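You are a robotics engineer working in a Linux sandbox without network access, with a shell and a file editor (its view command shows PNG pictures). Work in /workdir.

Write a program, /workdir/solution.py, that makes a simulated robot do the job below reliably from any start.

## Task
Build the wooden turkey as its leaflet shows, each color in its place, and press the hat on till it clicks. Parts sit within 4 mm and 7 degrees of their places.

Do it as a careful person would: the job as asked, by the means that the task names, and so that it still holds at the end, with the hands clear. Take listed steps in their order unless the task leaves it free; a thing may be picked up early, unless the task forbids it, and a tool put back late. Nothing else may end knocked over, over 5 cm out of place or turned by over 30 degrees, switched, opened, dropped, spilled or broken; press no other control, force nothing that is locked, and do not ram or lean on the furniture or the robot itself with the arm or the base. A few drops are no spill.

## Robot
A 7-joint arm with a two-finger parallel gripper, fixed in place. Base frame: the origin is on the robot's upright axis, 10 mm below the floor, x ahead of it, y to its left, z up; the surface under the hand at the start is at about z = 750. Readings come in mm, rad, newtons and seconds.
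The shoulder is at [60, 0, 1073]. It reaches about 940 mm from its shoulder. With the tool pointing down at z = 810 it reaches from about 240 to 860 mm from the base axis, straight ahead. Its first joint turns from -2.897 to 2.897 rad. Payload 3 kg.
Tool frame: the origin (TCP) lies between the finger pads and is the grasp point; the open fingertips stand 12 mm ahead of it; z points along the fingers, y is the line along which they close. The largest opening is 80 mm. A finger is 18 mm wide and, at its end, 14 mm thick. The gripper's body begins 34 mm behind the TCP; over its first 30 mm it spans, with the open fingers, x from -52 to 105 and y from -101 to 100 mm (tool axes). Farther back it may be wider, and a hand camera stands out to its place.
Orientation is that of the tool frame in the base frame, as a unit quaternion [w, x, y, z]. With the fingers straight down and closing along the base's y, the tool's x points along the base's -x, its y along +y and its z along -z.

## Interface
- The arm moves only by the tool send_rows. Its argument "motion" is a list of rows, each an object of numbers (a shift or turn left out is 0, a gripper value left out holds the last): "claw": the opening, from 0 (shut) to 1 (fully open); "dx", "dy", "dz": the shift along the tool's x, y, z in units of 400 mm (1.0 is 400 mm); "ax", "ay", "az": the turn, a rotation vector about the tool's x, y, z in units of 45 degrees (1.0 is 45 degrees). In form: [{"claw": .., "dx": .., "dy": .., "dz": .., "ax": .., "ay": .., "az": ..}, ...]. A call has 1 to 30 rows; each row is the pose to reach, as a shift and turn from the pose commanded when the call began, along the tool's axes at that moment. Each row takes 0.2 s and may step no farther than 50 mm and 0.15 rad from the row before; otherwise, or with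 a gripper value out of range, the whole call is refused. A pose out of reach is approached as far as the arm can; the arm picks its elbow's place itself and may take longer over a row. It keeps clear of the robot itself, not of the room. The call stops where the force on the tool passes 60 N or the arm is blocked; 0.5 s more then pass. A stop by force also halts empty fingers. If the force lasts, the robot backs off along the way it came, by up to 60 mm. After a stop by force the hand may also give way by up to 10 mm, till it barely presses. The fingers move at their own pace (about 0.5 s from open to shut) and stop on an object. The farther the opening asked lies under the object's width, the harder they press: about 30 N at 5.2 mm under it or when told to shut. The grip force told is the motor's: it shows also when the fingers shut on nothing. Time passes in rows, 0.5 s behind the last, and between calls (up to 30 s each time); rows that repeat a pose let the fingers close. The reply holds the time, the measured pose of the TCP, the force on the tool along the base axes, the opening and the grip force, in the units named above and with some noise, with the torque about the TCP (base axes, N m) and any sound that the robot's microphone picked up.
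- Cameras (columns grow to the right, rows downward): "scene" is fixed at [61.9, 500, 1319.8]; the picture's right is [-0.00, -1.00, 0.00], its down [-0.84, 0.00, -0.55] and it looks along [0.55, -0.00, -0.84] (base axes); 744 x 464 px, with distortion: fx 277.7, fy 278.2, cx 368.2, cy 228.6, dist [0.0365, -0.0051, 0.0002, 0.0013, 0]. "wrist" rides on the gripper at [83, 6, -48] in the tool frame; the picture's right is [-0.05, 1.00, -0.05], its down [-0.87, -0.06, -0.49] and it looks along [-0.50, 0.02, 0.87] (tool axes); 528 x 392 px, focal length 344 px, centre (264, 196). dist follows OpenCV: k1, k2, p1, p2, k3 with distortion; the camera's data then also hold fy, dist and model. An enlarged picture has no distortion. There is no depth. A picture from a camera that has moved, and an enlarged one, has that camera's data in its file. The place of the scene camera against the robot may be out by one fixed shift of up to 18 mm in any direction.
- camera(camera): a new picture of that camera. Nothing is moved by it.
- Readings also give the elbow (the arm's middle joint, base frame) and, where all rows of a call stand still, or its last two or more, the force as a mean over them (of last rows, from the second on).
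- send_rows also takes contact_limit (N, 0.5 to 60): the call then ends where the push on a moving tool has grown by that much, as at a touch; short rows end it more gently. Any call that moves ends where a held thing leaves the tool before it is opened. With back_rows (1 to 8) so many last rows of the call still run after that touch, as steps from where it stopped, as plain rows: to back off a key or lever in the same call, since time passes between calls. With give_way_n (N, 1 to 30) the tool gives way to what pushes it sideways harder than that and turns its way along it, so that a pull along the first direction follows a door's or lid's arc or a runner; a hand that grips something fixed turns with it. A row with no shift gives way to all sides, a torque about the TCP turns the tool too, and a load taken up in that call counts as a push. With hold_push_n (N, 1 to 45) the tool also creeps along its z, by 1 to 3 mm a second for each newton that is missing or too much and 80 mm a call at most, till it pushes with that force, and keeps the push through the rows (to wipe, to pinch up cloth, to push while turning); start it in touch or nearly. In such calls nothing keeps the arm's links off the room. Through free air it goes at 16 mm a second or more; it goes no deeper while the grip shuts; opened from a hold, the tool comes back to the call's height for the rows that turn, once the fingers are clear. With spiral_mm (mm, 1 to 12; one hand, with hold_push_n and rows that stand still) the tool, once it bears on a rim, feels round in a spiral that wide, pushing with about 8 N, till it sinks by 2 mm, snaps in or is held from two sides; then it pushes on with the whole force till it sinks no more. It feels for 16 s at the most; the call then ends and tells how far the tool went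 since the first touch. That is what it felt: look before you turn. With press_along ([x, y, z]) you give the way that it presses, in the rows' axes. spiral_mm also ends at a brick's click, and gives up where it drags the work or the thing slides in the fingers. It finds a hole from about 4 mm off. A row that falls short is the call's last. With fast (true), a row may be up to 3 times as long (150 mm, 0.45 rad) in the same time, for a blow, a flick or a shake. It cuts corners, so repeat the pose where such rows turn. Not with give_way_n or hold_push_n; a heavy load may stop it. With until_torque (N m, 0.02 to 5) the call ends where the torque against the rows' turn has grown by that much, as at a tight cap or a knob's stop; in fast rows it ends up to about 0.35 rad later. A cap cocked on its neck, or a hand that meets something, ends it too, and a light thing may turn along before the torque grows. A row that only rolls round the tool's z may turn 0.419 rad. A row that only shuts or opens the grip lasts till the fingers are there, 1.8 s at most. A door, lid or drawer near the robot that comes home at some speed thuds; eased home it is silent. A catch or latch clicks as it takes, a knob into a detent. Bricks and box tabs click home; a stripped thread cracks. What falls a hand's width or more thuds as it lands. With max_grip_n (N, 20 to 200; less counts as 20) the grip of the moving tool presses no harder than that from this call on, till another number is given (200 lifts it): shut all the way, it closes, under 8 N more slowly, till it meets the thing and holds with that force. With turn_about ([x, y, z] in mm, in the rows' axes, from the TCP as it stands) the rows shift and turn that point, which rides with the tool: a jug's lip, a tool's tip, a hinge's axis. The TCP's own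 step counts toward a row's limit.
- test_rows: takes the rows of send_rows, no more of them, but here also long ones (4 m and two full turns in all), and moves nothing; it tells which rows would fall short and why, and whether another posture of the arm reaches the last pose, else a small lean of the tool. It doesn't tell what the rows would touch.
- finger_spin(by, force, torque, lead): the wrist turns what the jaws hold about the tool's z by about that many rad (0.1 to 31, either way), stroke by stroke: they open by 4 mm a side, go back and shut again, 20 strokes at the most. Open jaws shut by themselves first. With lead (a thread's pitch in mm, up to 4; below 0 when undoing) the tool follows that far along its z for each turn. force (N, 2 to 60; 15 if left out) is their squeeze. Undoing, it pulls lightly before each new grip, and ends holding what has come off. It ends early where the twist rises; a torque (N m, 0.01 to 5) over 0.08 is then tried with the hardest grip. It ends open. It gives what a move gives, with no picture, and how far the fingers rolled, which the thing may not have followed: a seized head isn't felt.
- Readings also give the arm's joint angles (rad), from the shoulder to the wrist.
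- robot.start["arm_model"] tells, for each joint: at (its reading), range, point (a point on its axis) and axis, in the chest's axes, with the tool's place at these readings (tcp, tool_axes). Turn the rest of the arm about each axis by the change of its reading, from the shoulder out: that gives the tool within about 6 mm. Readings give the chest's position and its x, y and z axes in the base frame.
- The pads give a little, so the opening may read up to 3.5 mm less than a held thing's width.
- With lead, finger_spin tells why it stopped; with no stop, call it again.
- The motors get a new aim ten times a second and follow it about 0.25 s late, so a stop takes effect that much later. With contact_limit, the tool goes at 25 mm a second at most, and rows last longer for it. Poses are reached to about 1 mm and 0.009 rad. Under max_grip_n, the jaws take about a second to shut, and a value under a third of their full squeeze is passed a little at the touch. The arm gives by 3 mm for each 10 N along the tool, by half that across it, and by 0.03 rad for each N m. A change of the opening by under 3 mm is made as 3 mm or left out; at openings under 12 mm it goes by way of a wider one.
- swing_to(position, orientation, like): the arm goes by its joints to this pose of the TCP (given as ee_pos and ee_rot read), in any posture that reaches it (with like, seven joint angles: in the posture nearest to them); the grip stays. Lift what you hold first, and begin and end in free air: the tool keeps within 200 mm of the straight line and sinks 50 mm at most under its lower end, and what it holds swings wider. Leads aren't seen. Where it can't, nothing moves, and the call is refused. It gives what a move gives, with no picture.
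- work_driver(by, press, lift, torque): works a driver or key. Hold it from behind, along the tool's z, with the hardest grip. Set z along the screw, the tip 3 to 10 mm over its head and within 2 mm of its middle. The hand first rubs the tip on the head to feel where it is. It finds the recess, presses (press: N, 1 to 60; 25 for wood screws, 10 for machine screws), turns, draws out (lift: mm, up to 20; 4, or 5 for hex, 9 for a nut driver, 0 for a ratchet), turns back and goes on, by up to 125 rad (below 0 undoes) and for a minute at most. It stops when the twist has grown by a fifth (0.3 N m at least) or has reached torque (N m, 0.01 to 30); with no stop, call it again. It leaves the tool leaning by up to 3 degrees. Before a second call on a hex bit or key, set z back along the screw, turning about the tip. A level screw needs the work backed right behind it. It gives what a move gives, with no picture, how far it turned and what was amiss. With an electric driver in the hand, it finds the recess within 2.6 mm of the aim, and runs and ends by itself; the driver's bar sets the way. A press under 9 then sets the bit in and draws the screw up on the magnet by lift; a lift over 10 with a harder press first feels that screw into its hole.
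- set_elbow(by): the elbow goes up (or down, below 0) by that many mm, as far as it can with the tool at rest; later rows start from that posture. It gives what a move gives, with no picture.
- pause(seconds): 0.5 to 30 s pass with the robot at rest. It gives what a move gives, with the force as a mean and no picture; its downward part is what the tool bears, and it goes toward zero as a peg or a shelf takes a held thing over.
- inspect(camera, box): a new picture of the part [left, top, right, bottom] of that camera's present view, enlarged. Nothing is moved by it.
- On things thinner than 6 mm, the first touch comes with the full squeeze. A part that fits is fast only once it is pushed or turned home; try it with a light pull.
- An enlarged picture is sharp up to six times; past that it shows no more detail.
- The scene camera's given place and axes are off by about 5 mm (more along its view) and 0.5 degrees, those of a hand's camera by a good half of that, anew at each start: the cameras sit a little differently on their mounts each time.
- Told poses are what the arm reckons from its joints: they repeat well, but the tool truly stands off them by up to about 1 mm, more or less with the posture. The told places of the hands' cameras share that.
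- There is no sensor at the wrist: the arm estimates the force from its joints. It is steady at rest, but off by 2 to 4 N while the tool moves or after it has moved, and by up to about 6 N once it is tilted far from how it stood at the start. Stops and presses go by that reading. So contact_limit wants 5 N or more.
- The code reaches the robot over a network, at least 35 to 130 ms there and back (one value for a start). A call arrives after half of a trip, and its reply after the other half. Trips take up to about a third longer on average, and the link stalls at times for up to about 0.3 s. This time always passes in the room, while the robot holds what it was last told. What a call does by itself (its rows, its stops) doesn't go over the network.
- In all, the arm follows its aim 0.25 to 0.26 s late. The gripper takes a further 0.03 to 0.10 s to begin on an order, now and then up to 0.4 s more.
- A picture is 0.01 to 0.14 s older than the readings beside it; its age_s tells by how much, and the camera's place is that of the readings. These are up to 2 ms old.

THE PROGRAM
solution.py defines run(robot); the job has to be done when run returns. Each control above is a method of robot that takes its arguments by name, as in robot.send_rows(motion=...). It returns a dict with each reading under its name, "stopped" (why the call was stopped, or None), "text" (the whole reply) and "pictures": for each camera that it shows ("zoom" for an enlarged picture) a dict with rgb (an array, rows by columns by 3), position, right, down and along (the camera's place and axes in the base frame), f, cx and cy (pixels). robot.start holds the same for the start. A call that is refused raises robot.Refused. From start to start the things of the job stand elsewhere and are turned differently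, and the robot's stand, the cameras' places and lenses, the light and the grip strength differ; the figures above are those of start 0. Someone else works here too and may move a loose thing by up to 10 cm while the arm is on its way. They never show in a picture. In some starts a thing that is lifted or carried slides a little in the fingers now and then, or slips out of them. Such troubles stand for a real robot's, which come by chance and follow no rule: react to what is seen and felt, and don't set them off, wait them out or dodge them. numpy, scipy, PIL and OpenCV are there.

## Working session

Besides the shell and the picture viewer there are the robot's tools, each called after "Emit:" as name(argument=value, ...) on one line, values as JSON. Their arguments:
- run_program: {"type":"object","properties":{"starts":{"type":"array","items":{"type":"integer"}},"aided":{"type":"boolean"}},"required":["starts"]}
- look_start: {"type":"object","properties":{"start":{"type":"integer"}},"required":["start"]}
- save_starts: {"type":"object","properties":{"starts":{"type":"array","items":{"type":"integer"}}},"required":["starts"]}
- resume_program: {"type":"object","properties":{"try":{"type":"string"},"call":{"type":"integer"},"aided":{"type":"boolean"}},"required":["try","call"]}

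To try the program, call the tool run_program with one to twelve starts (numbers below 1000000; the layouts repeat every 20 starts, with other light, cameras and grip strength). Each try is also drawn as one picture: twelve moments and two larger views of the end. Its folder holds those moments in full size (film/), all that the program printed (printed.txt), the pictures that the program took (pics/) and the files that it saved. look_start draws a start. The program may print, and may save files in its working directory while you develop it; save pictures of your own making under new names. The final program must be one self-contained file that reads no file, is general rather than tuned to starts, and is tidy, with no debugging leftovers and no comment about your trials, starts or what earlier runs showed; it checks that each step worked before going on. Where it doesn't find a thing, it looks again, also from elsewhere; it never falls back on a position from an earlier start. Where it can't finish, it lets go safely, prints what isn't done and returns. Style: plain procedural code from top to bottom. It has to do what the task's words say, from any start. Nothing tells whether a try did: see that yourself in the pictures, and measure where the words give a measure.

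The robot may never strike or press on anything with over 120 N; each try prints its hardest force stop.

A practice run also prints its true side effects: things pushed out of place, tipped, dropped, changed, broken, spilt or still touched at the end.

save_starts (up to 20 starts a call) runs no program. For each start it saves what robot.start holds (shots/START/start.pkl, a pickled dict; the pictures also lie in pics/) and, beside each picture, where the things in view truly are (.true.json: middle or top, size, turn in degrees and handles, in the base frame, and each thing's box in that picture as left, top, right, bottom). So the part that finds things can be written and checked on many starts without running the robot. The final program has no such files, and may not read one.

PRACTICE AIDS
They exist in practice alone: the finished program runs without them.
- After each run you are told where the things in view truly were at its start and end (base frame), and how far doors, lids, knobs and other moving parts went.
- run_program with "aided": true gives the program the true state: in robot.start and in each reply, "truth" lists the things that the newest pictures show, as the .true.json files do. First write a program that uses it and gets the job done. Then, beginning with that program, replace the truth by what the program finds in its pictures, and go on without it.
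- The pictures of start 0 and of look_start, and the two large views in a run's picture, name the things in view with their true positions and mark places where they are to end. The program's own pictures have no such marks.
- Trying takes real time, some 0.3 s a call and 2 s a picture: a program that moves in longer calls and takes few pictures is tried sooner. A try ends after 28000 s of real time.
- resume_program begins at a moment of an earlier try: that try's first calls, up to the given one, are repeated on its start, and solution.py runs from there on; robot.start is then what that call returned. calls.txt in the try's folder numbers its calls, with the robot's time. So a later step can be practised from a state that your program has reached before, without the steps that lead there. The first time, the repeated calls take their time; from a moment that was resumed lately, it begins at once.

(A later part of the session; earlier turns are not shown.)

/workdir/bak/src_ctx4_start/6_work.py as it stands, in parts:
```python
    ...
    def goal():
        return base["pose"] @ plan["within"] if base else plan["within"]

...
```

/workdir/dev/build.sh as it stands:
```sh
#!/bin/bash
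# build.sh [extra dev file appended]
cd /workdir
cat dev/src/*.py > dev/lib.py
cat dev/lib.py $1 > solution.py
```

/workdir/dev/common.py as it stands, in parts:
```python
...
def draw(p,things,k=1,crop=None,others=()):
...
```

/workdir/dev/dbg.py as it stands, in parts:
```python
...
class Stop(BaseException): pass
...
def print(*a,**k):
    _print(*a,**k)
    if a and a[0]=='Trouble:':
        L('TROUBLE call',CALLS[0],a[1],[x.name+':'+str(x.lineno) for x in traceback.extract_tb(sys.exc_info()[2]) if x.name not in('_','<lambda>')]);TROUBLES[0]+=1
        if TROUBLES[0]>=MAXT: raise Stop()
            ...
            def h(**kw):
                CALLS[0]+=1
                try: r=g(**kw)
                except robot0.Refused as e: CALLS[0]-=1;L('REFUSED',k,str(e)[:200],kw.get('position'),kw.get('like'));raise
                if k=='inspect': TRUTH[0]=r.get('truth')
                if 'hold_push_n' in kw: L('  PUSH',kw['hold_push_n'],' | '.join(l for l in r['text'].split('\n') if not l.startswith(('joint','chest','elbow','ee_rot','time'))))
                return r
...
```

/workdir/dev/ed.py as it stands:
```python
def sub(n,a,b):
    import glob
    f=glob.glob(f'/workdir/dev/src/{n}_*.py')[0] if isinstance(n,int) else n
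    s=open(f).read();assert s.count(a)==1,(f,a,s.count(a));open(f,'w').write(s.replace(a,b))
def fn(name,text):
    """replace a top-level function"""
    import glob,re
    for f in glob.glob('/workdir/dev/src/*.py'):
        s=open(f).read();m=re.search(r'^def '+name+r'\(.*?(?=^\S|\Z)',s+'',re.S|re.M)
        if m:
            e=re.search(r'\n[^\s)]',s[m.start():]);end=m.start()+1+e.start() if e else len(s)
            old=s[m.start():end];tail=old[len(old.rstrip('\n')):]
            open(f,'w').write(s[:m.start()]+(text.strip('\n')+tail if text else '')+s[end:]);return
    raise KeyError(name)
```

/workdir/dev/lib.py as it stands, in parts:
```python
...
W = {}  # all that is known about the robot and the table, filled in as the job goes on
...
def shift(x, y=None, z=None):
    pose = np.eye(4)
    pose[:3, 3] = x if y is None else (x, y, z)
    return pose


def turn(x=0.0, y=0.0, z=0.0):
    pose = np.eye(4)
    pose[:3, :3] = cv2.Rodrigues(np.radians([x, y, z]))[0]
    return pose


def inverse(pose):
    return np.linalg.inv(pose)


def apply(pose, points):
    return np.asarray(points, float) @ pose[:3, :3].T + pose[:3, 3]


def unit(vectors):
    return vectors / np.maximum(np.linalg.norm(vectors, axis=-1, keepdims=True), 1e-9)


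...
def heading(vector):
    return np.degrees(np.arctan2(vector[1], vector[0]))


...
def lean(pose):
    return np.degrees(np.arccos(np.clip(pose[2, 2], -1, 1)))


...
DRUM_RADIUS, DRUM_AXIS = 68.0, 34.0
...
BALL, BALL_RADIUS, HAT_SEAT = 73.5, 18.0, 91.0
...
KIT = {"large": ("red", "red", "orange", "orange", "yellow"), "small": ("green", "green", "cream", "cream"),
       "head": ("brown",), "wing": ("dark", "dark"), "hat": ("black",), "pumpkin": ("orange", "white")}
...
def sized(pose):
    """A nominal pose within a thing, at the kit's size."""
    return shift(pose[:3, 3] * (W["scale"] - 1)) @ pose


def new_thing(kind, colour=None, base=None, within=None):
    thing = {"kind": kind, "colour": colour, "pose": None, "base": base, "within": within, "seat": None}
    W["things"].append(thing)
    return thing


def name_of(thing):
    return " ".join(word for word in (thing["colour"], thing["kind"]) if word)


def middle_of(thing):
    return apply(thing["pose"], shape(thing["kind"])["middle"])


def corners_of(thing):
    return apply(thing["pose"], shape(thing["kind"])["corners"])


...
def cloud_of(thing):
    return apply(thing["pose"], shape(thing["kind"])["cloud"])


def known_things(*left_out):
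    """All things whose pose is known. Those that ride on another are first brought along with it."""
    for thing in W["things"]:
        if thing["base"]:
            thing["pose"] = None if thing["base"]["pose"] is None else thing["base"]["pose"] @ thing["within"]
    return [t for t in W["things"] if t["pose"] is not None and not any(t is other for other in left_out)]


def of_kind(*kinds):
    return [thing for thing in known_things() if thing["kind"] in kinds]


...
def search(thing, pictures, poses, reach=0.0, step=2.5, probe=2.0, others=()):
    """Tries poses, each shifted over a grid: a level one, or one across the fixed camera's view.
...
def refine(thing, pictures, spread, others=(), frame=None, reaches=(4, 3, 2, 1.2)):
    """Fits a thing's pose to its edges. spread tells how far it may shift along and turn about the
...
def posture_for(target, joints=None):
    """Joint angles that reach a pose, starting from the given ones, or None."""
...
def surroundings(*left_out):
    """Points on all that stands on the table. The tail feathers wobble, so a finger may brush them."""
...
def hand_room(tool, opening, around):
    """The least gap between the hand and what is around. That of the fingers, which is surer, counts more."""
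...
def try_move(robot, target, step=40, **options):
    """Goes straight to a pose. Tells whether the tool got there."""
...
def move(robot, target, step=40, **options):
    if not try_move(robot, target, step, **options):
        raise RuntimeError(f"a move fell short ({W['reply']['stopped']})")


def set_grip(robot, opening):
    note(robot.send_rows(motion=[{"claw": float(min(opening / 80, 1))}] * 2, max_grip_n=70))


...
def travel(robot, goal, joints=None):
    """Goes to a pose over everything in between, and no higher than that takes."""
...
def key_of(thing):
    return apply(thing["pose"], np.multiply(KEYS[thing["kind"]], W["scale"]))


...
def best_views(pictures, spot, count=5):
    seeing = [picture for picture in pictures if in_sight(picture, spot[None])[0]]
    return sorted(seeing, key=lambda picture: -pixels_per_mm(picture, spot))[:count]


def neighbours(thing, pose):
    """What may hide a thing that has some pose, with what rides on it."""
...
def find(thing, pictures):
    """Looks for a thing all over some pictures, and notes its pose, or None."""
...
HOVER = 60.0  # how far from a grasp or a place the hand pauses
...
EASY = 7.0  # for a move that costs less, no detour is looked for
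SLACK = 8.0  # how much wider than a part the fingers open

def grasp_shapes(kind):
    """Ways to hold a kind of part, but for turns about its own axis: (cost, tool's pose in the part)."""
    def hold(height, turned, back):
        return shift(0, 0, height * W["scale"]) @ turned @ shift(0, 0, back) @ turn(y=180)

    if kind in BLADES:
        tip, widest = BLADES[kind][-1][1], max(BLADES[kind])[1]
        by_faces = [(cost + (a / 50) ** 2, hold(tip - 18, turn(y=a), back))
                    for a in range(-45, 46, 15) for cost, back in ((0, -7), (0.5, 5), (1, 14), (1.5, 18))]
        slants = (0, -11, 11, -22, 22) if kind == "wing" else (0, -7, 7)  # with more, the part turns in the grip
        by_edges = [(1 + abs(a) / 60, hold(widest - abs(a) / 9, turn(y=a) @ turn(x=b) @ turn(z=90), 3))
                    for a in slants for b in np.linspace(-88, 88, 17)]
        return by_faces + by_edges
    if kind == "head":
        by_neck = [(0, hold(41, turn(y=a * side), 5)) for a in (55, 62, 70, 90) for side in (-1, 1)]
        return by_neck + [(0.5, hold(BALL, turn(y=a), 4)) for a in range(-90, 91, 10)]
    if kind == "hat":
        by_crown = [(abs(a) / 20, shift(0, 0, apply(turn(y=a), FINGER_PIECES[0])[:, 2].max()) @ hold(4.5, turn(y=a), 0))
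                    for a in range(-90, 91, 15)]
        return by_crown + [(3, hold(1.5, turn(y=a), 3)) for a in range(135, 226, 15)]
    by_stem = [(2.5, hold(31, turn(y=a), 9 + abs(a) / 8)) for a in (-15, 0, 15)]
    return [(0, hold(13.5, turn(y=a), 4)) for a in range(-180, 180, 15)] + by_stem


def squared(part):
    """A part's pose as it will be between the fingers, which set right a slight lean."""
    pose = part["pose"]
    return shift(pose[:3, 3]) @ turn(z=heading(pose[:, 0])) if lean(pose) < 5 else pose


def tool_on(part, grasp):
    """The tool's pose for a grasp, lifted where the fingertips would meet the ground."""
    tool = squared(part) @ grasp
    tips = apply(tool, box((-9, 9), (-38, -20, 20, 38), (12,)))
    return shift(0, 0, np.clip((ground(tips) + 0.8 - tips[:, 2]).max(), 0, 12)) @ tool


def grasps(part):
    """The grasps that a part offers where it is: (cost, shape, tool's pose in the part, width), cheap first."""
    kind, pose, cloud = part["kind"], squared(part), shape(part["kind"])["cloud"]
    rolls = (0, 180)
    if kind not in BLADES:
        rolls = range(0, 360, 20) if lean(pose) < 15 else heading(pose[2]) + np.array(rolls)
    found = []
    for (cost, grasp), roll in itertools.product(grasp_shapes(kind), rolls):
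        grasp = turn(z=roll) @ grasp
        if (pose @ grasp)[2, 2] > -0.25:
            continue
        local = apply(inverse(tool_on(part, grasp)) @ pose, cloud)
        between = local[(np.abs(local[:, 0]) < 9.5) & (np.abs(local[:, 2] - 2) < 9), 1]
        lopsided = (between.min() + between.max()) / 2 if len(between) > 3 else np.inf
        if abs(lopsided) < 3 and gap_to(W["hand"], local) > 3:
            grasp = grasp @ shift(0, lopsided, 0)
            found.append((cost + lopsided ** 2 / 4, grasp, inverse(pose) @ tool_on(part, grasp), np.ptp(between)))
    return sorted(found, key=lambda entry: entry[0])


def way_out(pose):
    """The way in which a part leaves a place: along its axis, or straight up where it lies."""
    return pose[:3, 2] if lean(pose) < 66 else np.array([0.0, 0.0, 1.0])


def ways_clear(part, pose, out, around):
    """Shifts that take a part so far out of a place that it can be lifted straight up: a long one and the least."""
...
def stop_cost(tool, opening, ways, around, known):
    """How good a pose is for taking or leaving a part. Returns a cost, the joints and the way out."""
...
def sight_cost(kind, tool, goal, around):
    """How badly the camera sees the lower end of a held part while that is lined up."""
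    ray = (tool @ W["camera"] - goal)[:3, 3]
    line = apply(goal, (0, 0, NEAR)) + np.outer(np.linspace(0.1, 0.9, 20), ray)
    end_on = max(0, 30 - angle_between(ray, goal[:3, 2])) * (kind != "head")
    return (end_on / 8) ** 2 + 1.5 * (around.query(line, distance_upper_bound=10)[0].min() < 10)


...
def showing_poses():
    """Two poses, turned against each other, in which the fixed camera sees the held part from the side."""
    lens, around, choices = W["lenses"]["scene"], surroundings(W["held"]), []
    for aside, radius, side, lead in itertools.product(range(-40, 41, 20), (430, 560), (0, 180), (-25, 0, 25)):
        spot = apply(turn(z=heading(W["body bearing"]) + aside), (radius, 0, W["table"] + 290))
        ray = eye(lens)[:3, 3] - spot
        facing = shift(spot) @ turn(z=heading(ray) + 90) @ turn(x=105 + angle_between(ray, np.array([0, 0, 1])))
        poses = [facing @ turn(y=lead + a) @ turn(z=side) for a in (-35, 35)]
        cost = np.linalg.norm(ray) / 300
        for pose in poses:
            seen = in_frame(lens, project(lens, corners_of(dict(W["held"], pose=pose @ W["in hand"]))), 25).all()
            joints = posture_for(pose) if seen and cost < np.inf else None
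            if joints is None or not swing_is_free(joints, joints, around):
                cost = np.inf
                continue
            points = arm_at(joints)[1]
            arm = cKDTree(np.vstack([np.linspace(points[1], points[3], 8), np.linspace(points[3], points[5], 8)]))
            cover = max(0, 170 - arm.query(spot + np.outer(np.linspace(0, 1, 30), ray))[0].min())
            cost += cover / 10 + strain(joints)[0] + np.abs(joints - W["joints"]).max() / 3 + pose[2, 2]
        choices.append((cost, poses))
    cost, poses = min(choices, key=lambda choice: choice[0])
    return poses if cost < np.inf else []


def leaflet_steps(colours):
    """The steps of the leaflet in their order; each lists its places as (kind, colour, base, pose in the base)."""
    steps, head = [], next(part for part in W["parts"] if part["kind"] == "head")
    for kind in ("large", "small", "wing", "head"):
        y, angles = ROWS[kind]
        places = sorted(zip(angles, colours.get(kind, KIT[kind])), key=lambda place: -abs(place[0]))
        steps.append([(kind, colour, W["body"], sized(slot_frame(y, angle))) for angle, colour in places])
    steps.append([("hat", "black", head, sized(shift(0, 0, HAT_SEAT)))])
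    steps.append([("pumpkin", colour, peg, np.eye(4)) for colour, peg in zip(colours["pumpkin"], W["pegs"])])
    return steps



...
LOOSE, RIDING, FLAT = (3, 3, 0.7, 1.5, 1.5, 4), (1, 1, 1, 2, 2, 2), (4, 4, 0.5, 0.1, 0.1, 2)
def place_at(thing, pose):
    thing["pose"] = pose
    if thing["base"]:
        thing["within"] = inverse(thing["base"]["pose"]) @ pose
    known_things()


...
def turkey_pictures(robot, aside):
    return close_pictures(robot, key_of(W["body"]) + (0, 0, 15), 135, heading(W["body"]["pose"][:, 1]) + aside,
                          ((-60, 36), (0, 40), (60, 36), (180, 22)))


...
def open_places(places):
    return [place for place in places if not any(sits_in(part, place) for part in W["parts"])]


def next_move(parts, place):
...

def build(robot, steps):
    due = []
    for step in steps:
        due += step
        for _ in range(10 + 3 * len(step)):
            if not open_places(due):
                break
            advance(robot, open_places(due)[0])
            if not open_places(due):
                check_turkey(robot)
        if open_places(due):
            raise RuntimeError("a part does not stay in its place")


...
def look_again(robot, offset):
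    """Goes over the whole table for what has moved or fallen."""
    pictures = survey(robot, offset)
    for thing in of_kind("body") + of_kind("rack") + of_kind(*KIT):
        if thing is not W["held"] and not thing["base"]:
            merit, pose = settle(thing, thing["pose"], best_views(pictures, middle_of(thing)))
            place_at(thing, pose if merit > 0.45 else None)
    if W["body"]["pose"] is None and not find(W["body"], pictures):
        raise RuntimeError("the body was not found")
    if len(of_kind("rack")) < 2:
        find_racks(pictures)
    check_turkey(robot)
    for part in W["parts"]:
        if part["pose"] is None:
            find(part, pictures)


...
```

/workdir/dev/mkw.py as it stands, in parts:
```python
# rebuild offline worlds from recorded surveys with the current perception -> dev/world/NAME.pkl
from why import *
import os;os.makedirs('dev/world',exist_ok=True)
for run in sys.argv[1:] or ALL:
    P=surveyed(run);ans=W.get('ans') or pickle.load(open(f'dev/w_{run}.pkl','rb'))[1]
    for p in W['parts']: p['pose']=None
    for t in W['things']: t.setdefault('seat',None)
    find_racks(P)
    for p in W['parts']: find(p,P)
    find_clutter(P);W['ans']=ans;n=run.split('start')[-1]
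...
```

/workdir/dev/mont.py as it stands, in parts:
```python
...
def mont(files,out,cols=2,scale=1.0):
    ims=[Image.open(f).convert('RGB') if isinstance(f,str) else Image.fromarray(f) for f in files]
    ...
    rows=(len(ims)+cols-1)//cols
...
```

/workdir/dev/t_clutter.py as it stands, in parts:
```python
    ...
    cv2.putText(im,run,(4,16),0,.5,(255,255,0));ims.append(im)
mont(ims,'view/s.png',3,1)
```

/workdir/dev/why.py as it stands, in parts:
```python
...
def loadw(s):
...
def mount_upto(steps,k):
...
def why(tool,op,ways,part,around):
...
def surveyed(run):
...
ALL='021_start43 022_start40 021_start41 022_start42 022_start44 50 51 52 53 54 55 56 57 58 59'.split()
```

```bash
cd /workdir && cat > dev/x1.py <<'E'
from why import *
import collections
s,k,i=sys.argv[1],int(sys.argv[2]),int(sys.argv[3])
steps=loadw(s);mount_upto(steps,k)
b=W['body']['pose'];print('body r',np.linalg.norm(b[:2,3]).round(),'rel yaw',round(heading(b[:,0])-heading(b[:,3])))
place=steps[k][i]
for p in [p for p in W['parts'] if (p['kind'],p['colour'])==place[:2]]:
    print(name_of(p),middle_of(p),np.linalg.norm(middle_of(p)[:2]).round(),lean(p['pose']).round(),'axis',p['pose'][:3,2],'up',p['pose'][2,:3])
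    around=surroundings(p);C=collections.Counter();ok=[]
    for cost,grasp,G,w in grasps(p):
        r=why(squared(p)@G,w+SLACK,ways_clear(p,p['pose'],way_out(squared(p)),around),p,around)
        if r.startswith('OK'): ok.append(f"w{w:.0f}z{G[:3,2].round(1)}{r}".replace(' ',''))
        else: C[r if len(sys.argv)>4 else r.rstrip('-0123456789')]+=1
    print(dict(C));print(len(ok),ok[:14])
E
python dev/x1.py w52 1 0; python dev/x1.py w52 1 1 | head -0; python dev/x1.py w40 3 0 v;  python dev/x1.py w43 5 0 v; python dev/x1.py w43 5 1 v
```

```text
body r 686.0 rel yaw -195
cream small [707.87  97.38 791.2 ] 715.0 0.0 axis [0. 0. 1.] up [-0.  0.  1.]
{'back reach': 7, 'hit pumpkin': 1, 'hit small': 5, 'reach': 9, 'hit holder': 4, 'hit ground/fence': 9}
99 ['w6z[0.0.-1.]OK0.0holder39', 'w6z[-0.0.-1.]OK0.0holder39', 'w6z[0.30.-1.]OK0.0holder32', 'w6z[-0.30.-1.]OK0.1holder35', 'w6z[-0.30.-1.]OK0.1holder35', 'w6z[0.3-0.-1.]OK0.0holder32', 'w6z[0.50.-0.9]OK0.1holder29', 'w6z[-0.50.-0.9]OK0.3pumpkin15', 'w6z[-0.50.-0.9]OK0.3holder29', 'w6z[0.5-0.-0.9]OK0.1holder29', 'w6z[0.0.-1.]OK0.0ground/fence40', 'w6z[-0.0.-1.]OK0.0ground/fence40', 'w6z[0.30.-1.]OK0.0ground/fence40', 'w6z[-0.30.-1.]OK0.1ground/fence40']
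cream small [849.86 275.96 790.58] 894.0 0.0 axis [0. 0. 1.] up [0. 0. 1.]
{'reach': 33, 'hit clutter': 49, 'hit small': 7, 'hit ground/fence': 28, 'arm': 1, 'hit wing': 2}
14 ['w6z[-0.5-0.-0.9]OK2.0small4', 'w6z[-0.50.-0.9]OK2.2small3', 'w6z[-0.5-0.-0.9]OK1.9small4', 'w32z[-0.1-0.7-0.7]OK1.4holder5', 'w32z[-0.1-0.5-0.8]OK1.8clutter7', 'w32z[-0.1-0.5-0.8]OK0.6clutter7', 'w32z[-0.1-0.4-0.9]OK2.1small5', 'w32z[-0.1-0.2-1.]OK2.9small5', 'w32z[-0.1-0.2-1.]OK1.6small5', 'w32z[-0.1-0.4-0.9]OK1.0small5', 'w6z[-0.50.-0.9]OK0.4wing9', 'w6z[-0.5-0.-0.9]OK1.0small6', 'w6z[-0.50.-0.9]OK0.2wing11', 'w6z[-0.5-0.-0.9]OK0.6small8']
body r 598.0 rel yaw 80
brown head [671.84 171.25 770.51] 693.0 83.0 axis [0.15 0.98 0.13] up [-0.95  0.27  0.13]
{'hit holder-15': 6, 'hit holder-16': 2}
0 []
body r 592.0 rel yaw 80
orange pumpkin [286.81 335.58 770.53] 441.0 1.0 axis [ 0.02 -0.    1.  ] up [-0.02  0.    1.  ]
{'hit ground/fence-88': 18, 'hit ground/fence-58': 18, 'hit ground/fence-33': 18, 'hit ground/fence-5': 14, 'hit holder-9': 1, 'back reach': 13, 'reach': 6, 'hit ground/fence-11': 16, 'hit ground/fence-26': 17, 'hit holder-10': 1, 'hit large-6': 1, 'hit holder-8': 1, 'back1 large-12': 1, 'hit holder-14': 1, 'hit large-0': 1, 'hit large-38': 1, 'hit large-31': 1, 'hit large-40': 1, 'back1 large-1': 1}
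121 ['w39z[-0.10.2-1.]OK0.5ground/fence24', 'w39z[-0.20.2-1.]OK0.3ground/fence24', 'w38z[-0.20.1-1.]OK0.2ground/fence24', 'w39z[-0.30.-1.]OK0.1ground/fence24', 'w38z[0.2-0.1-1.]OK1.2ground/fence24', 'w39z[0.0.-1.]OK0.2ground/fence24', 'w39z[-0.0.-1.]OK0.2ground/fence24', 'w39z[-0.0.-1.]OK0.2ground/fence24', 'w39z[-0.0.-1.]OK0.2ground/fence24', 'w39z[-0.0.-1.]OK0.2ground/fence24', 'w39z[-0.-0.-1.]OK0.2ground/fence24', 'w38z[0.-0.-1.]OK0.2ground/fence24', 'w39z[0.-0.3-1.]OK0.1ground/fence24', 'w39z[0.1-0.2-1.]OK0.1ground/fence24']
body r 592.0 rel yaw 80
white pumpkin [ 626.18 -279.66  765.61] 686.0 71.0 axis [-0.73 -0.6   0.33] up [0.08 0.94 0.33]
{'hit ground/fence-69': 1, 'hit ground/fence-15': 1, 'hit ground/fence-83': 1, 'hit ground/fence-24': 1, 'hit ground/fence-0': 1, 'hit ground/fence-54': 1, 'hit ground/fence-28': 1, 'hit ground/fence1': 1, 'hit ground/fence-17': 1, 'hit ground/fence-8': 1, 'hit ground/fence-43': 1, 'hit ground/fence-75': 1, 'hit ground/fence-18': 1, 'hit ground/fence-5': 1, 'hit ground/fence-44': 1}
9 ['w38z[-0.1-1.-0.3]OK0.7ground/fence22', 'w38z[-0.1-0.9-0.5]OK0.2ground/fence22', 'w38z[-0.1-0.7-0.7]OK0.2ground/fence22', 'w38z[-0.-0.5-0.9]OK0.9ground/fence10', 'w38z[-0.1-1.0.3]OK0.2holder10', 'w38z[-0.1-1.0.]OK1.1holder10', 'w38z[-0.1-0.9-0.5]OK0.0ground/fence22', 'w38z[-0.1-1.-0.3]OK0.0ground/fence22', 'w38z[-0.1-1.-0.]OK0.1holder15']Exception ignored on flushing sys.stdout:
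BrokenPipeError: [Errno 32] Broken pipe
```

```bash
cd /workdir && cat > dev/x2.py <<'E'
from why import *
ims=[]
for run in ALL:
    P=surveyed(run);loadw('w'+run.split('start')[-1]);h=of_kind('head')[0]
    p=best_views(P,middle_of(h))[0];im=draw(p,[h]+of_kind('holder'),3,380);cv2.putText(im,f"{run[-2:]} {lean(h['pose']):.0f} {heading(h['pose'][2]):.0f}",(4,16),0,.6,(255,255,0));ims.append(im)
mont(ims,'view/s.png',5,1)
E
python dev/x2.py
```

```text
(no output)
```

View /workdir/view/s.png

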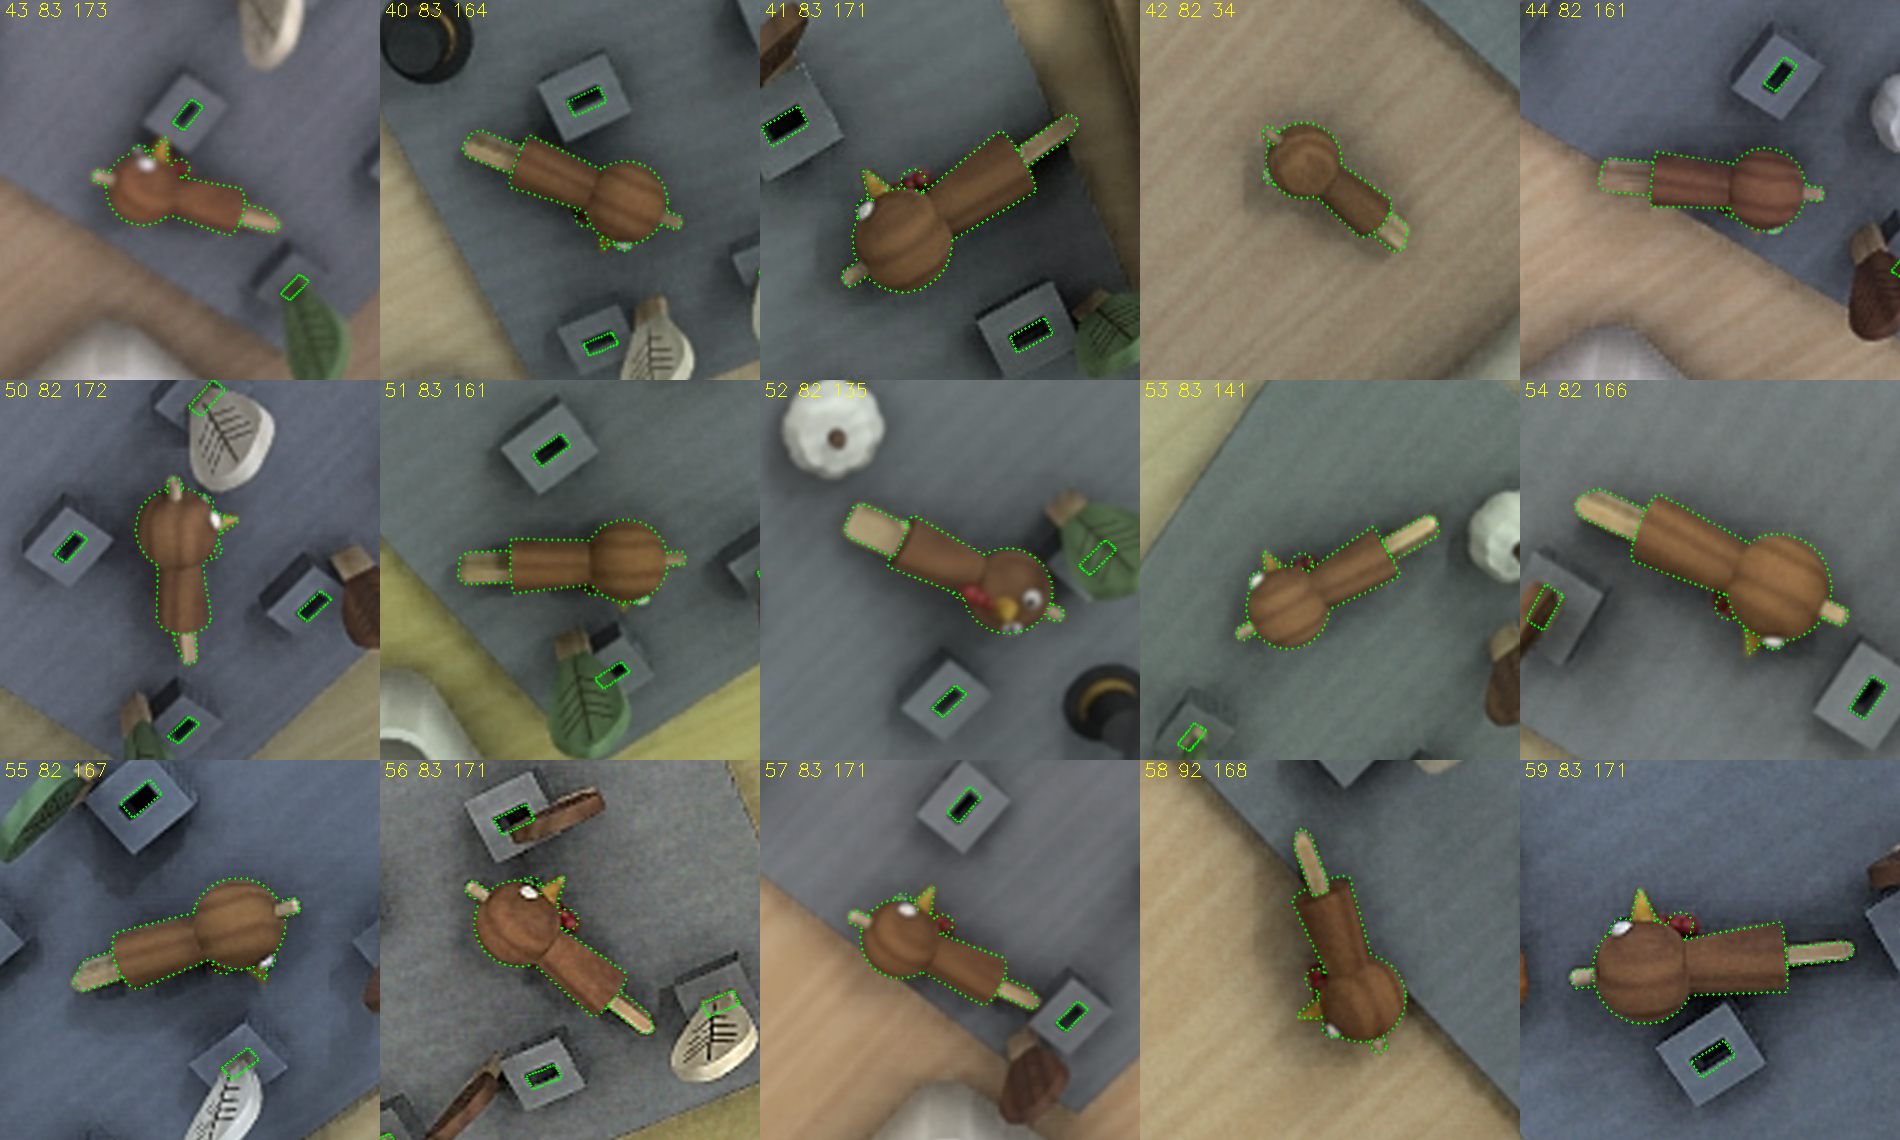

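```bash
cd /workdir/dev && cat > /tmp/e.py <<'E'
from ed import *
sub(5,'''        by_neck = [(0, hold(41, turn(y=a * side), 5)) for a in (55, 62, 70, 90) for side in (-1, 1)]
        return by_neck + [(0.5, hold(BALL, turn(y=a), 4)) for a in range(-90, 91, 10)]
''','''        by_neck = [(cost, hold(height, turn(y=a * side), 5)) for cost, height in ((0, 41), (1, 32), (2, 12))
                   for a in (55, 62, 70, 90) for side in (-1, 1)]
        return by_neck + [(cost, hold(BALL, turn(y=a), back)) for cost, back in ((0.5, 4), (1.5, 7.5))
                          for a in range(-90, 91, 10)]
''')
sub(5,'''        rolls = range(0, 360, 20) if lean(pose) < 15 else heading(pose[2]) + np.array(rolls)
''','''        rolls = range(0, 360, 20) if lean(pose) < 15 else heading(pose[2]) + np.array((0, 180, -16, 16, 164, 196))
''')
E
PYTHONPATH=$PYTHONPATH:. python /tmp/e.py; cd ..; dev/build.sh dev/dbg.py; python dev/x1.py w40 3 0 v; cat > dev/x2.py <<'E'
from why import *
def leave_cost(place):
    kind=place[0];part=dict(kind=kind,colour=place[1],pose=shift(0,0,2000),base=None)
    around=surroundings(*[p for p in W['parts'] if not p['base']]);goal=place[2]['pose']@place[3];ways=ways_clear(part,goal,way_out(goal),around);r=[];k={}
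    for cost,grasp,G,w in grasps(part):
        if G[2,2]<-.69: r.append(cost+sight_cost(kind,goal@G,goal,around)+stop_cost(goal@G,w+SLACK,ways,around,k)[0])
    return f"{min(r):.1f}({np.isfinite(r).sum()})"
for s in sys.argv[1:]:
  for d,a in ((0,0),(25,0),(45,0),(70,0),(100,0),(0,25),(0,-25),(45,25),(45,-25)):
    steps=loadw(s);b=W['body']['pose'];W['body']['pose']=shift(*-unit(b[:2,3])*d,0)@b@turn(z=a);out=''
    for k in (1,2):
        mount_upto(steps[k-1:],1);place=max(steps[k][:2],key=lambda p:np.linalg.norm((W['body']['pose']@p[3])[:2,3]));out+=' '+leave_cost(place)
    print(s,np.linalg.norm(b[:2,3]).round(),d,a,out,flush=True)
E
export OMP_NUM_THREADS=1 OPENBLAS_NUM_THREADS=1; (python dev/x2.py w52 w50 > /tmp/a.txt & python dev/x2.py w42 w41 > /tmp/b.txt; wait); paste /tmp/a.txt /tmp/b.txt
```

```text
body r 598.0 rel yaw 80
brown head [671.84 171.25 770.51] 693.0 83.0 axis [0.15 0.98 0.13] up [-0.95  0.27  0.13]
{'hit holder-15': 8, 'hit holder-16': 19, 'back reach': 2, 'hit ground/fence-79': 2, 'hit holder-25': 2, 'hit holder-18': 4, 'hit holder-0': 2, 'hit ground/fence-3': 2, 'hit holder-14': 2, 'hit ground/fence-58': 2, 'hit ground/fence-21': 3, 'hit holder-3': 2, 'hit holder-7': 3, 'hit ground/fence-39': 2, 'hit holder-5': 2, 'hit holder-17': 2, 'hit holder1': 1, 'hit holder-10': 1, 'hit ground/fence-1': 1, 'hit holder-6': 1, 'hit ground/fence-60': 1, 'hit ground/fence-40': 1, 'hit holder-2': 1}
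54 ['w37z[0.7-0.5-0.5]OK2.1holder3', 'w22z[1.0.0.]OK2.3holder2', 'w22z[1.0.-0.]OK2.6holder2', 'w37z[0.8-0.5-0.3]OK1.6holder4', 'w37z[0.8-0.5-0.3]OK3.2holder4', 'w37z[0.9-0.50.]OK1.2holder5', 'w37z[0.9-0.5-0.]OK1.7holder5', 'w37z[0.8-0.5-0.2]OK1.8holder6', 'w37z[0.8-0.5-0.2]OK0.8holder6', 'w22z[0.90.-0.3]OK2.8holder3', 'w22z[0.90.-0.3]OK2.2holder3', 'w21z[0.90.-0.5]OK1.7holder4', 'w21z[0.90.-0.5]OK2.5holder4', 'w21z[0.80.-0.6]OK1.8holder4']
w52 686.0 0 0  inf(0) inf(0)	w42 659.0 0 0  1.6(9) inf(0)
w52 686.0 25 0  inf(0) inf(0)	w42 659.0 25 0  1.5(15) inf(0)
w52 686.0 45 0  3.4(2) inf(0)	w42 659.0 45 0  1.4(20) 1.9(5)
w52 686.0 70 0  2.1(8) inf(0)	w42 659.0 70 0  1.4(27) 1.8(8)
w52 686.0 100 0  1.6(21) 2.5(2)	w42 659.0 100 0  1.4(27) 1.7(14)
w52 686.0 0 25  inf(0) inf(0)	w42 659.0 0 25  1.4(21) 1.9(9)
w52 686.0 0 -25  5.6(1) inf(0)	w42 659.0 0 -25  3.6(1) inf(0)
w52 686.0 45 25  1.6(10) inf(0)	w42 659.0 45 25  1.4(27) 1.7(12)
w52 686.0 45 -25  2.1(9) inf(0)	w42 659.0 45 -25  1.9(16) 4.2(1)
w50 707.0 0 0  1.5(20) 1.8(11)	w41 573.0 0 0  1.4(27) 1.8(5)
w50 707.0 25 0  1.5(23) 1.8(9)	w41 573.0 25 0  1.4(27) 1.8(12)
w50 707.0 45 0  1.5(24) 1.8(11)	w41 573.0 45 0  1.4(27) 1.6(12)
w50 707.0 70 0  1.5(27) 1.6(15)	w41 573.0 70 0  1.5(27) 1.5(20)
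w50 707.0 100 0  1.5(27) 1.6(18)	w41 573.0 100 0  1.5(27) 1.5(21)
w50 707.0 0 25  1.6(29) 1.9(12)	w41 573.0 0 25  1.4(27) 1.7(13)
w50 707.0 0 -25  1.7(7) inf(0)	w41 573.0 0 -25  1.6(27) 2.8(2)
w50 707.0 45 25  1.7(29) 1.7(22)	w41 573.0 45 25  1.5(27) 1.6(20)
w50 707.0 45 -25  1.4(17) 2.0(4)	w41 573.0 45 -25  1.7(27) 2.0(10)
```

```bash
cd /workdir/dev
cat > /tmp/e.py <<'E'
from ed import *
sub(5,'''def leaflet_steps(''','''def slot_choices(steps):
    """In how many easy ways, up to enough, the hardest of the outer slots can be filled in its turn."""
    real, counts = W["things"], []
    W["things"] = [thing for thing in real if thing["kind"] not in KIT]
    for step in steps[:3]:
        around, known = surroundings(), {}
        for kind, _, body, within in step[:2]:
            goal, part = body["pose"] @ within, {"kind": kind, "pose": shift(0, 0, 2000)}
            ways = ways_clear(part, goal, way_out(goal), around)
            costs = (cost + stop_cost(goal @ grasp, width + SLACK, ways, around, known)[0]
                     + sight_cost(kind, goal @ grasp, goal, around)
                     for cost, grasp, _, width in grasps(part) if grasp[2, 2] < -0.69)
            counts.append(sum(itertools.islice((1 for cost in costs if cost < 3.5), ENOUGH)))
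        for place in step:
            new_thing(*place)
    W["things"] = real
    return min(counts)


def possible_pushes():
    """Ways to push the body along the table by its drum: (length, tool's pose at the touch, way), short first."""
    body, found = W["body"], []
    around = surroundings(body, *W["pegs"])
    others = [cloud_of(thing) for thing in known_things(body) if not thing["base"]]
    others = cKDTree(np.vstack(others + [W["clutter"]])[:, :2])
    table = ConvexHull(np.vstack([corners_of(thing) for thing in of_kind("rack", "body")])[:, :2]).equations
    touch = apply(turn(y=55), (0, 0, DRUM_RADIUS)) + (0, 0, DRUM_AXIS)
    for angle, x, y in ((0, -touch[0], 14), (180, touch[0], 14), (90, 0, -21.9), (270, 0, 64.2)):
        frame = body["pose"] @ sized(shift(x, y, touch[2])) @ turn(z=angle)
        for roll, length in itertools.product((180, 0), range(20, 170, 20)):
            tool, way = frame @ shift(-9, 0, 12) @ turn(z=roll) @ turn(y=180), frame[:3, 0]
            plate = (cloud_of(body)[::2, None] + np.outer(range(0, length + 1, 10), way))[..., :2]
            gaps = others.query(plate, distance_upper_bound=20)[0].min(0)
            path = [shift(way * far) @ tool for far in range(-20, length + 1, 20)]
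            if (gaps[1:].min() >= min(gaps[0], 14) and (plate @ table[:, :2].T + table[:, 2]).max() < 45
                    and min(hand_room(pose, 36, around) for pose in path) > 8
                    and all(posture_for(shift(0, 0, z) @ pose) is not None for pose in (path[0], path[-1]) for z in (0, 60))):
                found.append((length, tool, way))
    return sorted(found, key=lambda push: push[0])


def best_push(steps):
    """The shortest push that brings the body's outer slots within easy reach, or None where none helps."""
    body, pose = W["body"], W["body"]["pose"]
    best = (slot_choices(steps), None)
    for length, tool, way in possible_pushes() if best[0] < ENOUGH - 2 else ():
        if best[0] < ENOUGH and way @ pose[:3, 3] < 0:
            body["pose"] = shift(way * length) @ pose
            best = max(best, (slot_choices(steps), (length, tool, way)), key=lambda choice: choice[0])
    body["pose"] = pose
    return best[1]


def leaflet_steps(''')
sub(5,'''SLACK = 8.0''','''ENOUGH = 6  # with so many grasps to choose from, a slot is within easy reach
SLACK = 8.0''')
sub(5,'''    for aside, radius, side, lead in itertools.product(range(-40, 41, 20), (430, 560), (0, 180), (-25, 0, 25)):
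        spot = apply(turn(z=heading(W["body bearing"]) + aside), (radius, 0, W["table"] + 290))
''','''    spots = [(middle_of(rack) * share + middle_of(W["body"]) * (1 - share)) * (1, 1, 0) + (0, 0, W["table"] + height)
             for rack in of_kind("rack") for share in (0.1, 0.5, 1) for height in (220, 290)]
    for spot, side, lead in itertools.product(spots, (0, 180), (-25, 0, 25)):
''')
sub(5,'''        cost = np.linalg.norm(ray) / 300
''','''        cost = np.linalg.norm(ray) / 300 + (spot[2] - W["table"]) / 100
''')
sub(6,'''def build(robot, steps):
    due = []
''','''def find_body_again(robot):
    """Measures the body from its rough pose, in which front and back may be mixed up."""
    body, pictures, centre = W["body"], turkey_pictures(robot, 0), shift(key_of(W["body"]))
    fits = []
    for half_turn in (0, 180):
        poses = [centre @ turn(z=half_turn + a) @ inverse(centre) @ body["pose"] for a in range(-12, 13, 3)]
        others = neighbours(body, poses[4])
        for _, pose in search(body, pictures, poses, 16, 1.5, 1.2, others)[:2]:
            fits.append(refine(dict(body, pose=pose), pictures, FLAT, neighbours(body, pose), reaches=(3, 2, 1.2)))
    pose, share = max(fits, key=lambda fit: fit[1])
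    if share < 0.45:
        raise RuntimeError("the body is not where it was thought to be")
    place_at(body, pose)


def bring_near(robot, steps):
    """Draws the body nearer where the hand would not get to its far slots."""
    push = best_push(steps)
    if push:
        length, tool, way = push
        set_grip(robot, 36)
        travel(robot, shift(way * -12 + (0, 0, HOVER)) @ tool)
        W["retreat"] = W["aim"]
        move(robot, shift(way * -12) @ tool, 5, contact_limit=10)
        try_move(robot, shift(way * length) @ tool, 5.6, contact_limit=25)
        W["retreat"] = shift(way * -12 + (0, 0, HOVER)) @ W["aim"]
        move(robot, shift(way * -12) @ W["aim"])
        move(robot, W["retreat"], 15)
        W["retreat"] = None
        place_at(W["body"], shift(way * (way @ (W["aim"] - tool)[:3, 3] + 12)) @ W["body"]["pose"])
        find_body_again(robot)


def build(robot, steps):
    due = []
    if not W["held"] and open_places(steps[2]):
        bring_near(robot, steps)
''')
sub(6,'''    if W["body"]["pose"] is None and not find(W["body"], pictures):
        raise RuntimeError("the body was not found")
''','''    if W["body"]["pose"] is None and not find(W["body"], pictures):
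        raise RuntimeError("the body was not found")
    find_body_again(robot)
''')
E
PYTHONPATH=$PYTHONPATH:. python /tmp/e.py; cd ..; dev/build.sh dev/dbg.py; cat > dev/t_plan.py <<'E'
from why import *
for s in sys.argv[1:]:
    steps=loadw(s);t0=time.time();c=slot_choices(steps);push=best_push(steps);out=f'[{c}'
    if push: W['body']['pose']=shift(push[2]*push[0])@W['body']['pose'];out+=f' push{push[0]} {slot_choices(steps)}'
    out+=f' {time.time()-t0:.0f}s]'
    for step in steps:
        for place in step:
            kind,col,base,within=place
            for k in range(4):
                known_things();parts=[p for p in W['parts'] if p['kind']==kind and p['colour']==col and not p['base']]
                try: m=next_move([p for p in parts if p['pose'] is not None],place)
                except RuntimeError:
                    out+=f' {kind[:2]}:FAIL';parts[0].update(base=base,within=within);known_things();break
                p=m['part'];T=tool_on(p,m['grasp']);G=inverse(squared(p))@T
                goal=m['base']['pose']@m['within'] if m['base'] else m['within']
                out+=f" {kind[:2]}{'' if m['base'] is base else '*'}:{m['cost']:.1f}"+(f"(w{m['width']:.0f},{180-lean(T):.0f},{180-lean(goal@G):.0f},{hand_room(goal@G,m['width']+SLACK,surroundings(p)):.0f})" if m['cost']>4.5 else '')
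                p['pose']=goal
                if m['base'] is base: p.update(base=base,within=m['within']);break
    print(s,out,round(time.time()-t0),flush=True)
E
export OMP_NUM_THREADS=1 OPENBLAS_NUM_THREADS=1; (python dev/t_plan.py w52 w42 w43 w50 w51 w53 w54 > /tmp/a.txt 2>&1 &  python dev/t_plan.py w44 w59 w40 w41 w55 w56 w57 w58 > /tmp/b.txt 2>&1; wait); cat /tmp/a.txt /tmp/b.txt
```

```text
Still running in the background as job /tmp/bash_jobs.1000/7e043955107d (pid 5889).
```

```bash
cat /tmp/a.txt /tmp/b.txt
```

```text
w52 [0 push160 6 63s] la:0.3 la:2.9 la:0.1 la:0.6 la:0.8 sm:2.0 sm:3.2 sm:1.9 sm:3.8 wi:2.2 wi:2.6 he*:6.9(w21,12,70,7) he:1.4 ha:0.0 pu:3.0 pu*:4.2 pu*:5.2(w37,20,45,7) pu:3.4 132
w42 [0 94s] la:1.4 la:1.9 la:0.1 la:0.5 la:0.7 sm:2.2 sm:3.4 sm:1.9 sm:3.4 wi:FAIL wi:3.8 he*:4.6(w35,32,50,14) he:0.7 ha:0.0 pu:3.1 pu:2.7 192
w43 [6 4s] la:0.5 la:0.4 la:0.8 la:0.1 la:0.6 sm:2.3 sm:1.7 sm:2.1 sm:3.6 wi:2.8 wi:1.6 he*:4.5(w37,27,60,28) he:0.5 ha:0.0 pu:2.6 pu*:1.9 pu:4.7(w6,11,15,6) 45
w50 [6 6s] la:2.2 la:0.5 la:0.2 la:0.2 la:1.3 sm:1.7 sm:2.4 sm*:3.2 sm:2.0 sm:3.5 wi:2.1 wi*:3.4 wi:2.3 he*:4.9(w22,12,70,7) he:0.5 ha:0.0 pu:2.6 pu:2.6 83
w51 [4 4s] la:0.3 la:0.7 la:0.1 la:0.3 la:0.8 sm:2.0 sm:2.7 sm:2.0 sm:3.5 wi:1.7 wi:2.8 he*:4.8(w37,16,80,13) he:0.7 ha:0.0 pu:2.7 pu:3.3 39
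w53 [1 30s] la:0.3 la:1.1 la:0.1 la:0.7 la:0.8 sm:1.7 sm:2.8 sm:1.9 sm:3.4 wi:1.7 wi:5.2(w33,16,48,11) he*:4.5(w21,13,70,7) he:0.7 ha:0.0 pu:2.8 pu:3.5 68
w54 [6 4s] la:0.4 la:1.8 la:0.1 la:1.1 la:0.8 sm:2.2 sm:1.8 sm:2.1 sm:4.1 wi:2.4 wi:1.9 he*:5.0(w23,20,62,17) he:1.1 ha:0.8 pu:2.7 pu:3.8 43
w44 [0 84s] la:1.4 la:1.8 la:0.2 la:0.6 la:1.0 sm:2.4 sm:3.2 sm:2.0 sm:3.5 wi:FAIL wi:5.2(w34,35,55,13) he*:6.0(w21,20,70,8) he:0.7 ha:0.0 pu:3.1 pu:2.7 190
w59 [4 4s] la:0.5 la:0.3 la:0.2 la:0.1 la:1.5 sm:2.1 sm:2.3 sm:2.1 sm:3.6 wi:2.5 wi:2.0 he*:2.0 he*:4.7(w23,13,70,9) he:0.5 ha:0.0 pu:2.6 pu:FAIL 94
w40 [6 4s] la:0.5 la:0.4 la:0.2 la:0.1 la:1.1 sm:2.3 sm:1.6 sm:2.0 sm:3.5 wi:2.2 wi:1.7 he*:6.1(w38,33,50,20) he:0.6 ha:0.0 pu:2.6 pu:2.7 40
w41 [0 51s] la:0.7 la:2.7 la:0.1 la:0.9 la:0.6 sm:1.8 sm:4.9(w34,23,36,17) sm:2.1 sm:4.8(w6,0,12,7) wi:2.0 wi:5.8(w36,39,47,8) he*:3.7 he:0.6 ha:0.0 pu:3.4 pu:3.1 90
w55 [0 51s] la:4.7(w6,15,33,40) la:0.3 la:1.9 la:0.1 la:0.7 sm:2.7 sm:2.0 sm:3.8 sm:3.4 wi:3.5 wi:2.0 he*:4.0 he:0.9 ha:0.0 pu:2.6 pu:2.8 94
w56 [2 23s] la:0.8 la:0.3 la:0.3 la:0.1 la:0.7 sm:2.8 sm:1.7 sm:2.1 sm:2.1 wi:3.1 wi:1.6 he*:4.2 he:0.6 ha:0.0 pu:3.3 pu:2.6 63
w57 [0 49s] la:4.3 la:0.3 la:1.9 la:0.1 la:0.9 sm:2.8 sm:1.5 sm:3.7 sm:3.5 wi:2.9 wi:1.9 he*:3.7 he:0.7 ha:0.0 pu:2.6 pu:2.8 90
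w58 [6 4s] la:0.4 la:0.5 la:0.7 la:0.2 la:0.6 sm:2.1 sm:2.1 sm:1.8 sm:3.3 wi:1.8 wi:1.9 he*:7.3(w18,27,70,6) he:0.7 ha:0.0 pu:2.7 pu:2.8 41
```

```bash
cd /workdir/dev && cat > /tmp/e.py <<'E'
from ed import *
fn('slot_choices','''
def wing_choices(steps):
    """With how many grasps, up to enough, the harder wing can be set in. No slots are harder to get to."""
    real, counts = W["things"], []
    W["things"] = [thing for thing in real if thing["kind"] not in KIT]
    for place in steps[0] + steps[1]:
        new_thing(*place)
    around, known, W["things"] = surroundings(), {}, real
    wing = {"kind": "wing", "pose": shift(0, 0, 2000)}
    for _, _, body, within in steps[2]:
        goal = body["pose"] @ within
        ways = ways_clear(wing, goal, way_out(goal), around)
        costs = (stop_cost(goal @ grasp, width + SLACK, ways, around, known)[0]
                 for _, grasp, _, width in grasps(wing) if grasp[2, 2] < -0.69)
        counts.append(sum(itertools.islice((1 for cost in costs if cost < 4), ENOUGH)))
    return min(counts)
''')
fn('best_push','''
def best_push(steps):
    """The shortest push that brings the body's outer slots within easy reach, or None where none helps."""
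    body, pose = W["body"], W["body"]["pose"]
    best = (wing_choices(steps), None)
    for length, tool, way in possible_pushes() if best[0] < ENOUGH / 2 else ():
        if best[0] < ENOUGH:
            body["pose"] = shift(way * length) @ pose
            best = max(best, (wing_choices(steps), (length, tool, way)), key=lambda choice: choice[0])
    body["pose"] = pose
    return best[1]
''')
sub(5,'ENOUGH = 6','ENOUGH = 8')
sub(5,'''    body, found = W["body"], []
    around = surroundings(body''','''    body, found = W["body"], {}
    around = surroundings(body''')
sub(5,'''                found.append((length, tool, way))
    return sorted(found, key=lambda push: push[0])''','''                found[length, angle] = (length, tool, way)
    return [found[key] for key in sorted(found)]''')
sub(5,'itertools.product((180, 0), range(20, 170, 20))','itertools.product((0, 180), range(40, 170, 30))')
E
PYTHONPATH=$PYTHONPATH:. python /tmp/e.py; cd ..; dev/build.sh dev/dbg.py; sed -i 's/slot_choices/wing_choices/g' dev/t_plan.py; cat > dev/x2.py <<'E'
from why import *
for s in sys.argv[1:]:
    steps=loadw(s);t0=time.time();c=wing_choices(steps);push=best_push(steps);out=f'[{c}'
    if push: out+=f" {[(p[0],round(heading(p[2])-heading(W['body']['pose'][:,3]))) for p in possible_pushes()]}";W['body']['pose']=shift(push[2]*push[0])@W['body']['pose'];out+=f' push{push[0]} {wing_choices(steps)}'
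    print(s,out+f' {time.time()-t0:.0f}s]')
E
python dev/x2.py w52 w42 w44 w41 w53 w55 w56 w57 w50 w59; python dev/x1.py w59 5 1 v;  python dev/x1.py w52 5 1 v | cut -c1-900
```

```text
w52 [0 [(40, -195), (40, 75), (70, -195), (70, 75), (100, -195), (130, -195), (160, -195)] push160 8 9s]
w42 [0 [(40, -174), (40, -84), (40, 96), (70, -174), (70, -84), (70, 96), (100, -174), (100, 96), (130, -174), (160, -174)] push70 6 14s]
w44 [0 [(40, -170), (40, -80), (40, 10), (40, 100), (70, -170), (100, -170), (130, -170), (160, -170)] push70 4 13s]
w41 [3 7s]
w53 [8 2s]
w55 [7 3s]
w56 [8 1s]
w57 [8 2s]
w50 [8 2s]
w59 [6 2s]
body r 649.0 rel yaw 74
orange pumpkin [639.92  18.58 772.23] 640.0 1.0 axis [ 0.01 -0.    1.  ] up [-0.01  0.    1.  ]
{'hit ground/fence-93': 18, 'hit ground/fence-61': 18, 'hit ground/fence-34': 18, 'hit ground/fence-5': 14, 'hit holder-16': 15, 'hit holder-15': 2, 'hit holder-1': 4, 'hit holder-14': 8, 'hit holder1': 2, 'hit holder-2': 2, 'back reach': 1, 'hit holder-17': 3, 'hit ground/fence-9': 6, 'hit clutter-49': 1, 'hit ground/fence-25': 15, 'hit clutter-29': 1, 'hit holder-3': 5, 'hit holder-6': 3, 'hit holder-4': 3, 'hit holder-5': 2, 'hit clutter-32': 1, 'hit holder-18': 1, 'hit clutter-33': 1, 'hit holder-10': 2, 'reach': 1, 'hit clutter-5': 1, 'hit clutter-48': 1, 'hit clutter-7': 1, 'hit clutter-16': 1, 'hit holder-7': 1, 'hit clutter-13': 1, 'hit holder-9': 1}
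98 ['w39z[0.20.2-1.]OK0.1holder24', 'w39z[-0.20.1-1.]OK0.0holder12', 'w39z[-0.30.-1.]OK0.0clutter17', 'w39z[-0.2-0.2-1.]OK0.9holder21', 'w39z[0.-0.-1.]OK0.0holder21', 'w39z[0.0.-1.]OK0.0holder25', 'w39z[-0.0.-1.]OK0.0holder21', 'w39z[-0.-0.-1.]OK1.0holder25', 'w39z[-0.30.-1.]OK0.0holder17', 'w39z[-0.2-0.2-1.]OK0.0holder21', 'w39z[-0.1-0.2-1.]OK0.1holder11', 'w39z[0.2-0.1-1.]OK0.1holder14', 'w39z[0.20.2-1.]OK1.3holder24', 'w39z[0.10.2-1.]OK0.3holder12']
body r 686.0 rel yaw -195
orange pumpkin [194.16 454.74 759.81] 494.0 103.0 axis [ 0.38  0.9  -0.23] up [-0.01  0.97 -0.23]
{'reach': 5, 'hit ground/fence-69': 1, 'hit ground/fence-11': 1, 'hit ground/fence-13': 1, 'hit ground/fence-38': 1, 'hit ground/fence-9': 1, 'hit holder-13': 1, 'hit ground/fence-94': 1, 'hit ground/fence-62': 1, 'hit ground/fence-32': 1, 'hit ground/fence-26': 2, 'back reach': 1, 'hit holder-5': 2, 'hit ground/fence-86': 1, 'hit holder-27': 1, 'hit ground/fence-84': 1, 'hit ground/fence-56': 1, 'hit ground/fence-2': 1, 'hit holder-8': 1, 'hit ground/fence-5': 1, 'hit ground/fence-4': 1, 'hit ground/fence-53': 1, 'hit ground/fence-61': 1, 'hit ground/fence-7': 2, 'hit ground/fence-58': 1, 'hit ground/fence-24': 1, 'hit ground/fence-31': 1}
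22 ['w37z[0.-1.0.]OK0.0ground/fence23', 'w37z[0.-0.9-0.5]OK0.5ground/fence9', 'w37z[0.-1.0.3]OK0.0ground/fence23', 'w37z[0.-1.0.3]OK0.0ground/fence23', 'w37z[0.-0.90.5]OK0.3ground/fence18', 'w37z[0.-1.-0.]OK0.1holder9', 'w37z[0.-0.90.5]OK0.3ground/fence23', 'w37z[0.-1.-0.3]OK0.1holder18', 'w37z[-0.3-0.90.3]OK0.1holder17', 'w37z[-0.3-0.90.3]OK0.1holder17', 'w37z[0.3-0.90.3]OK0.7ground/fence28', 'w37z[0.3-0.90.3]OK0.2ground/fence28', 'w36z[-0.3-1.0.]OK0.1holder10', 'w36z[-0.3-1.-0.]OK0.1holder10']
```

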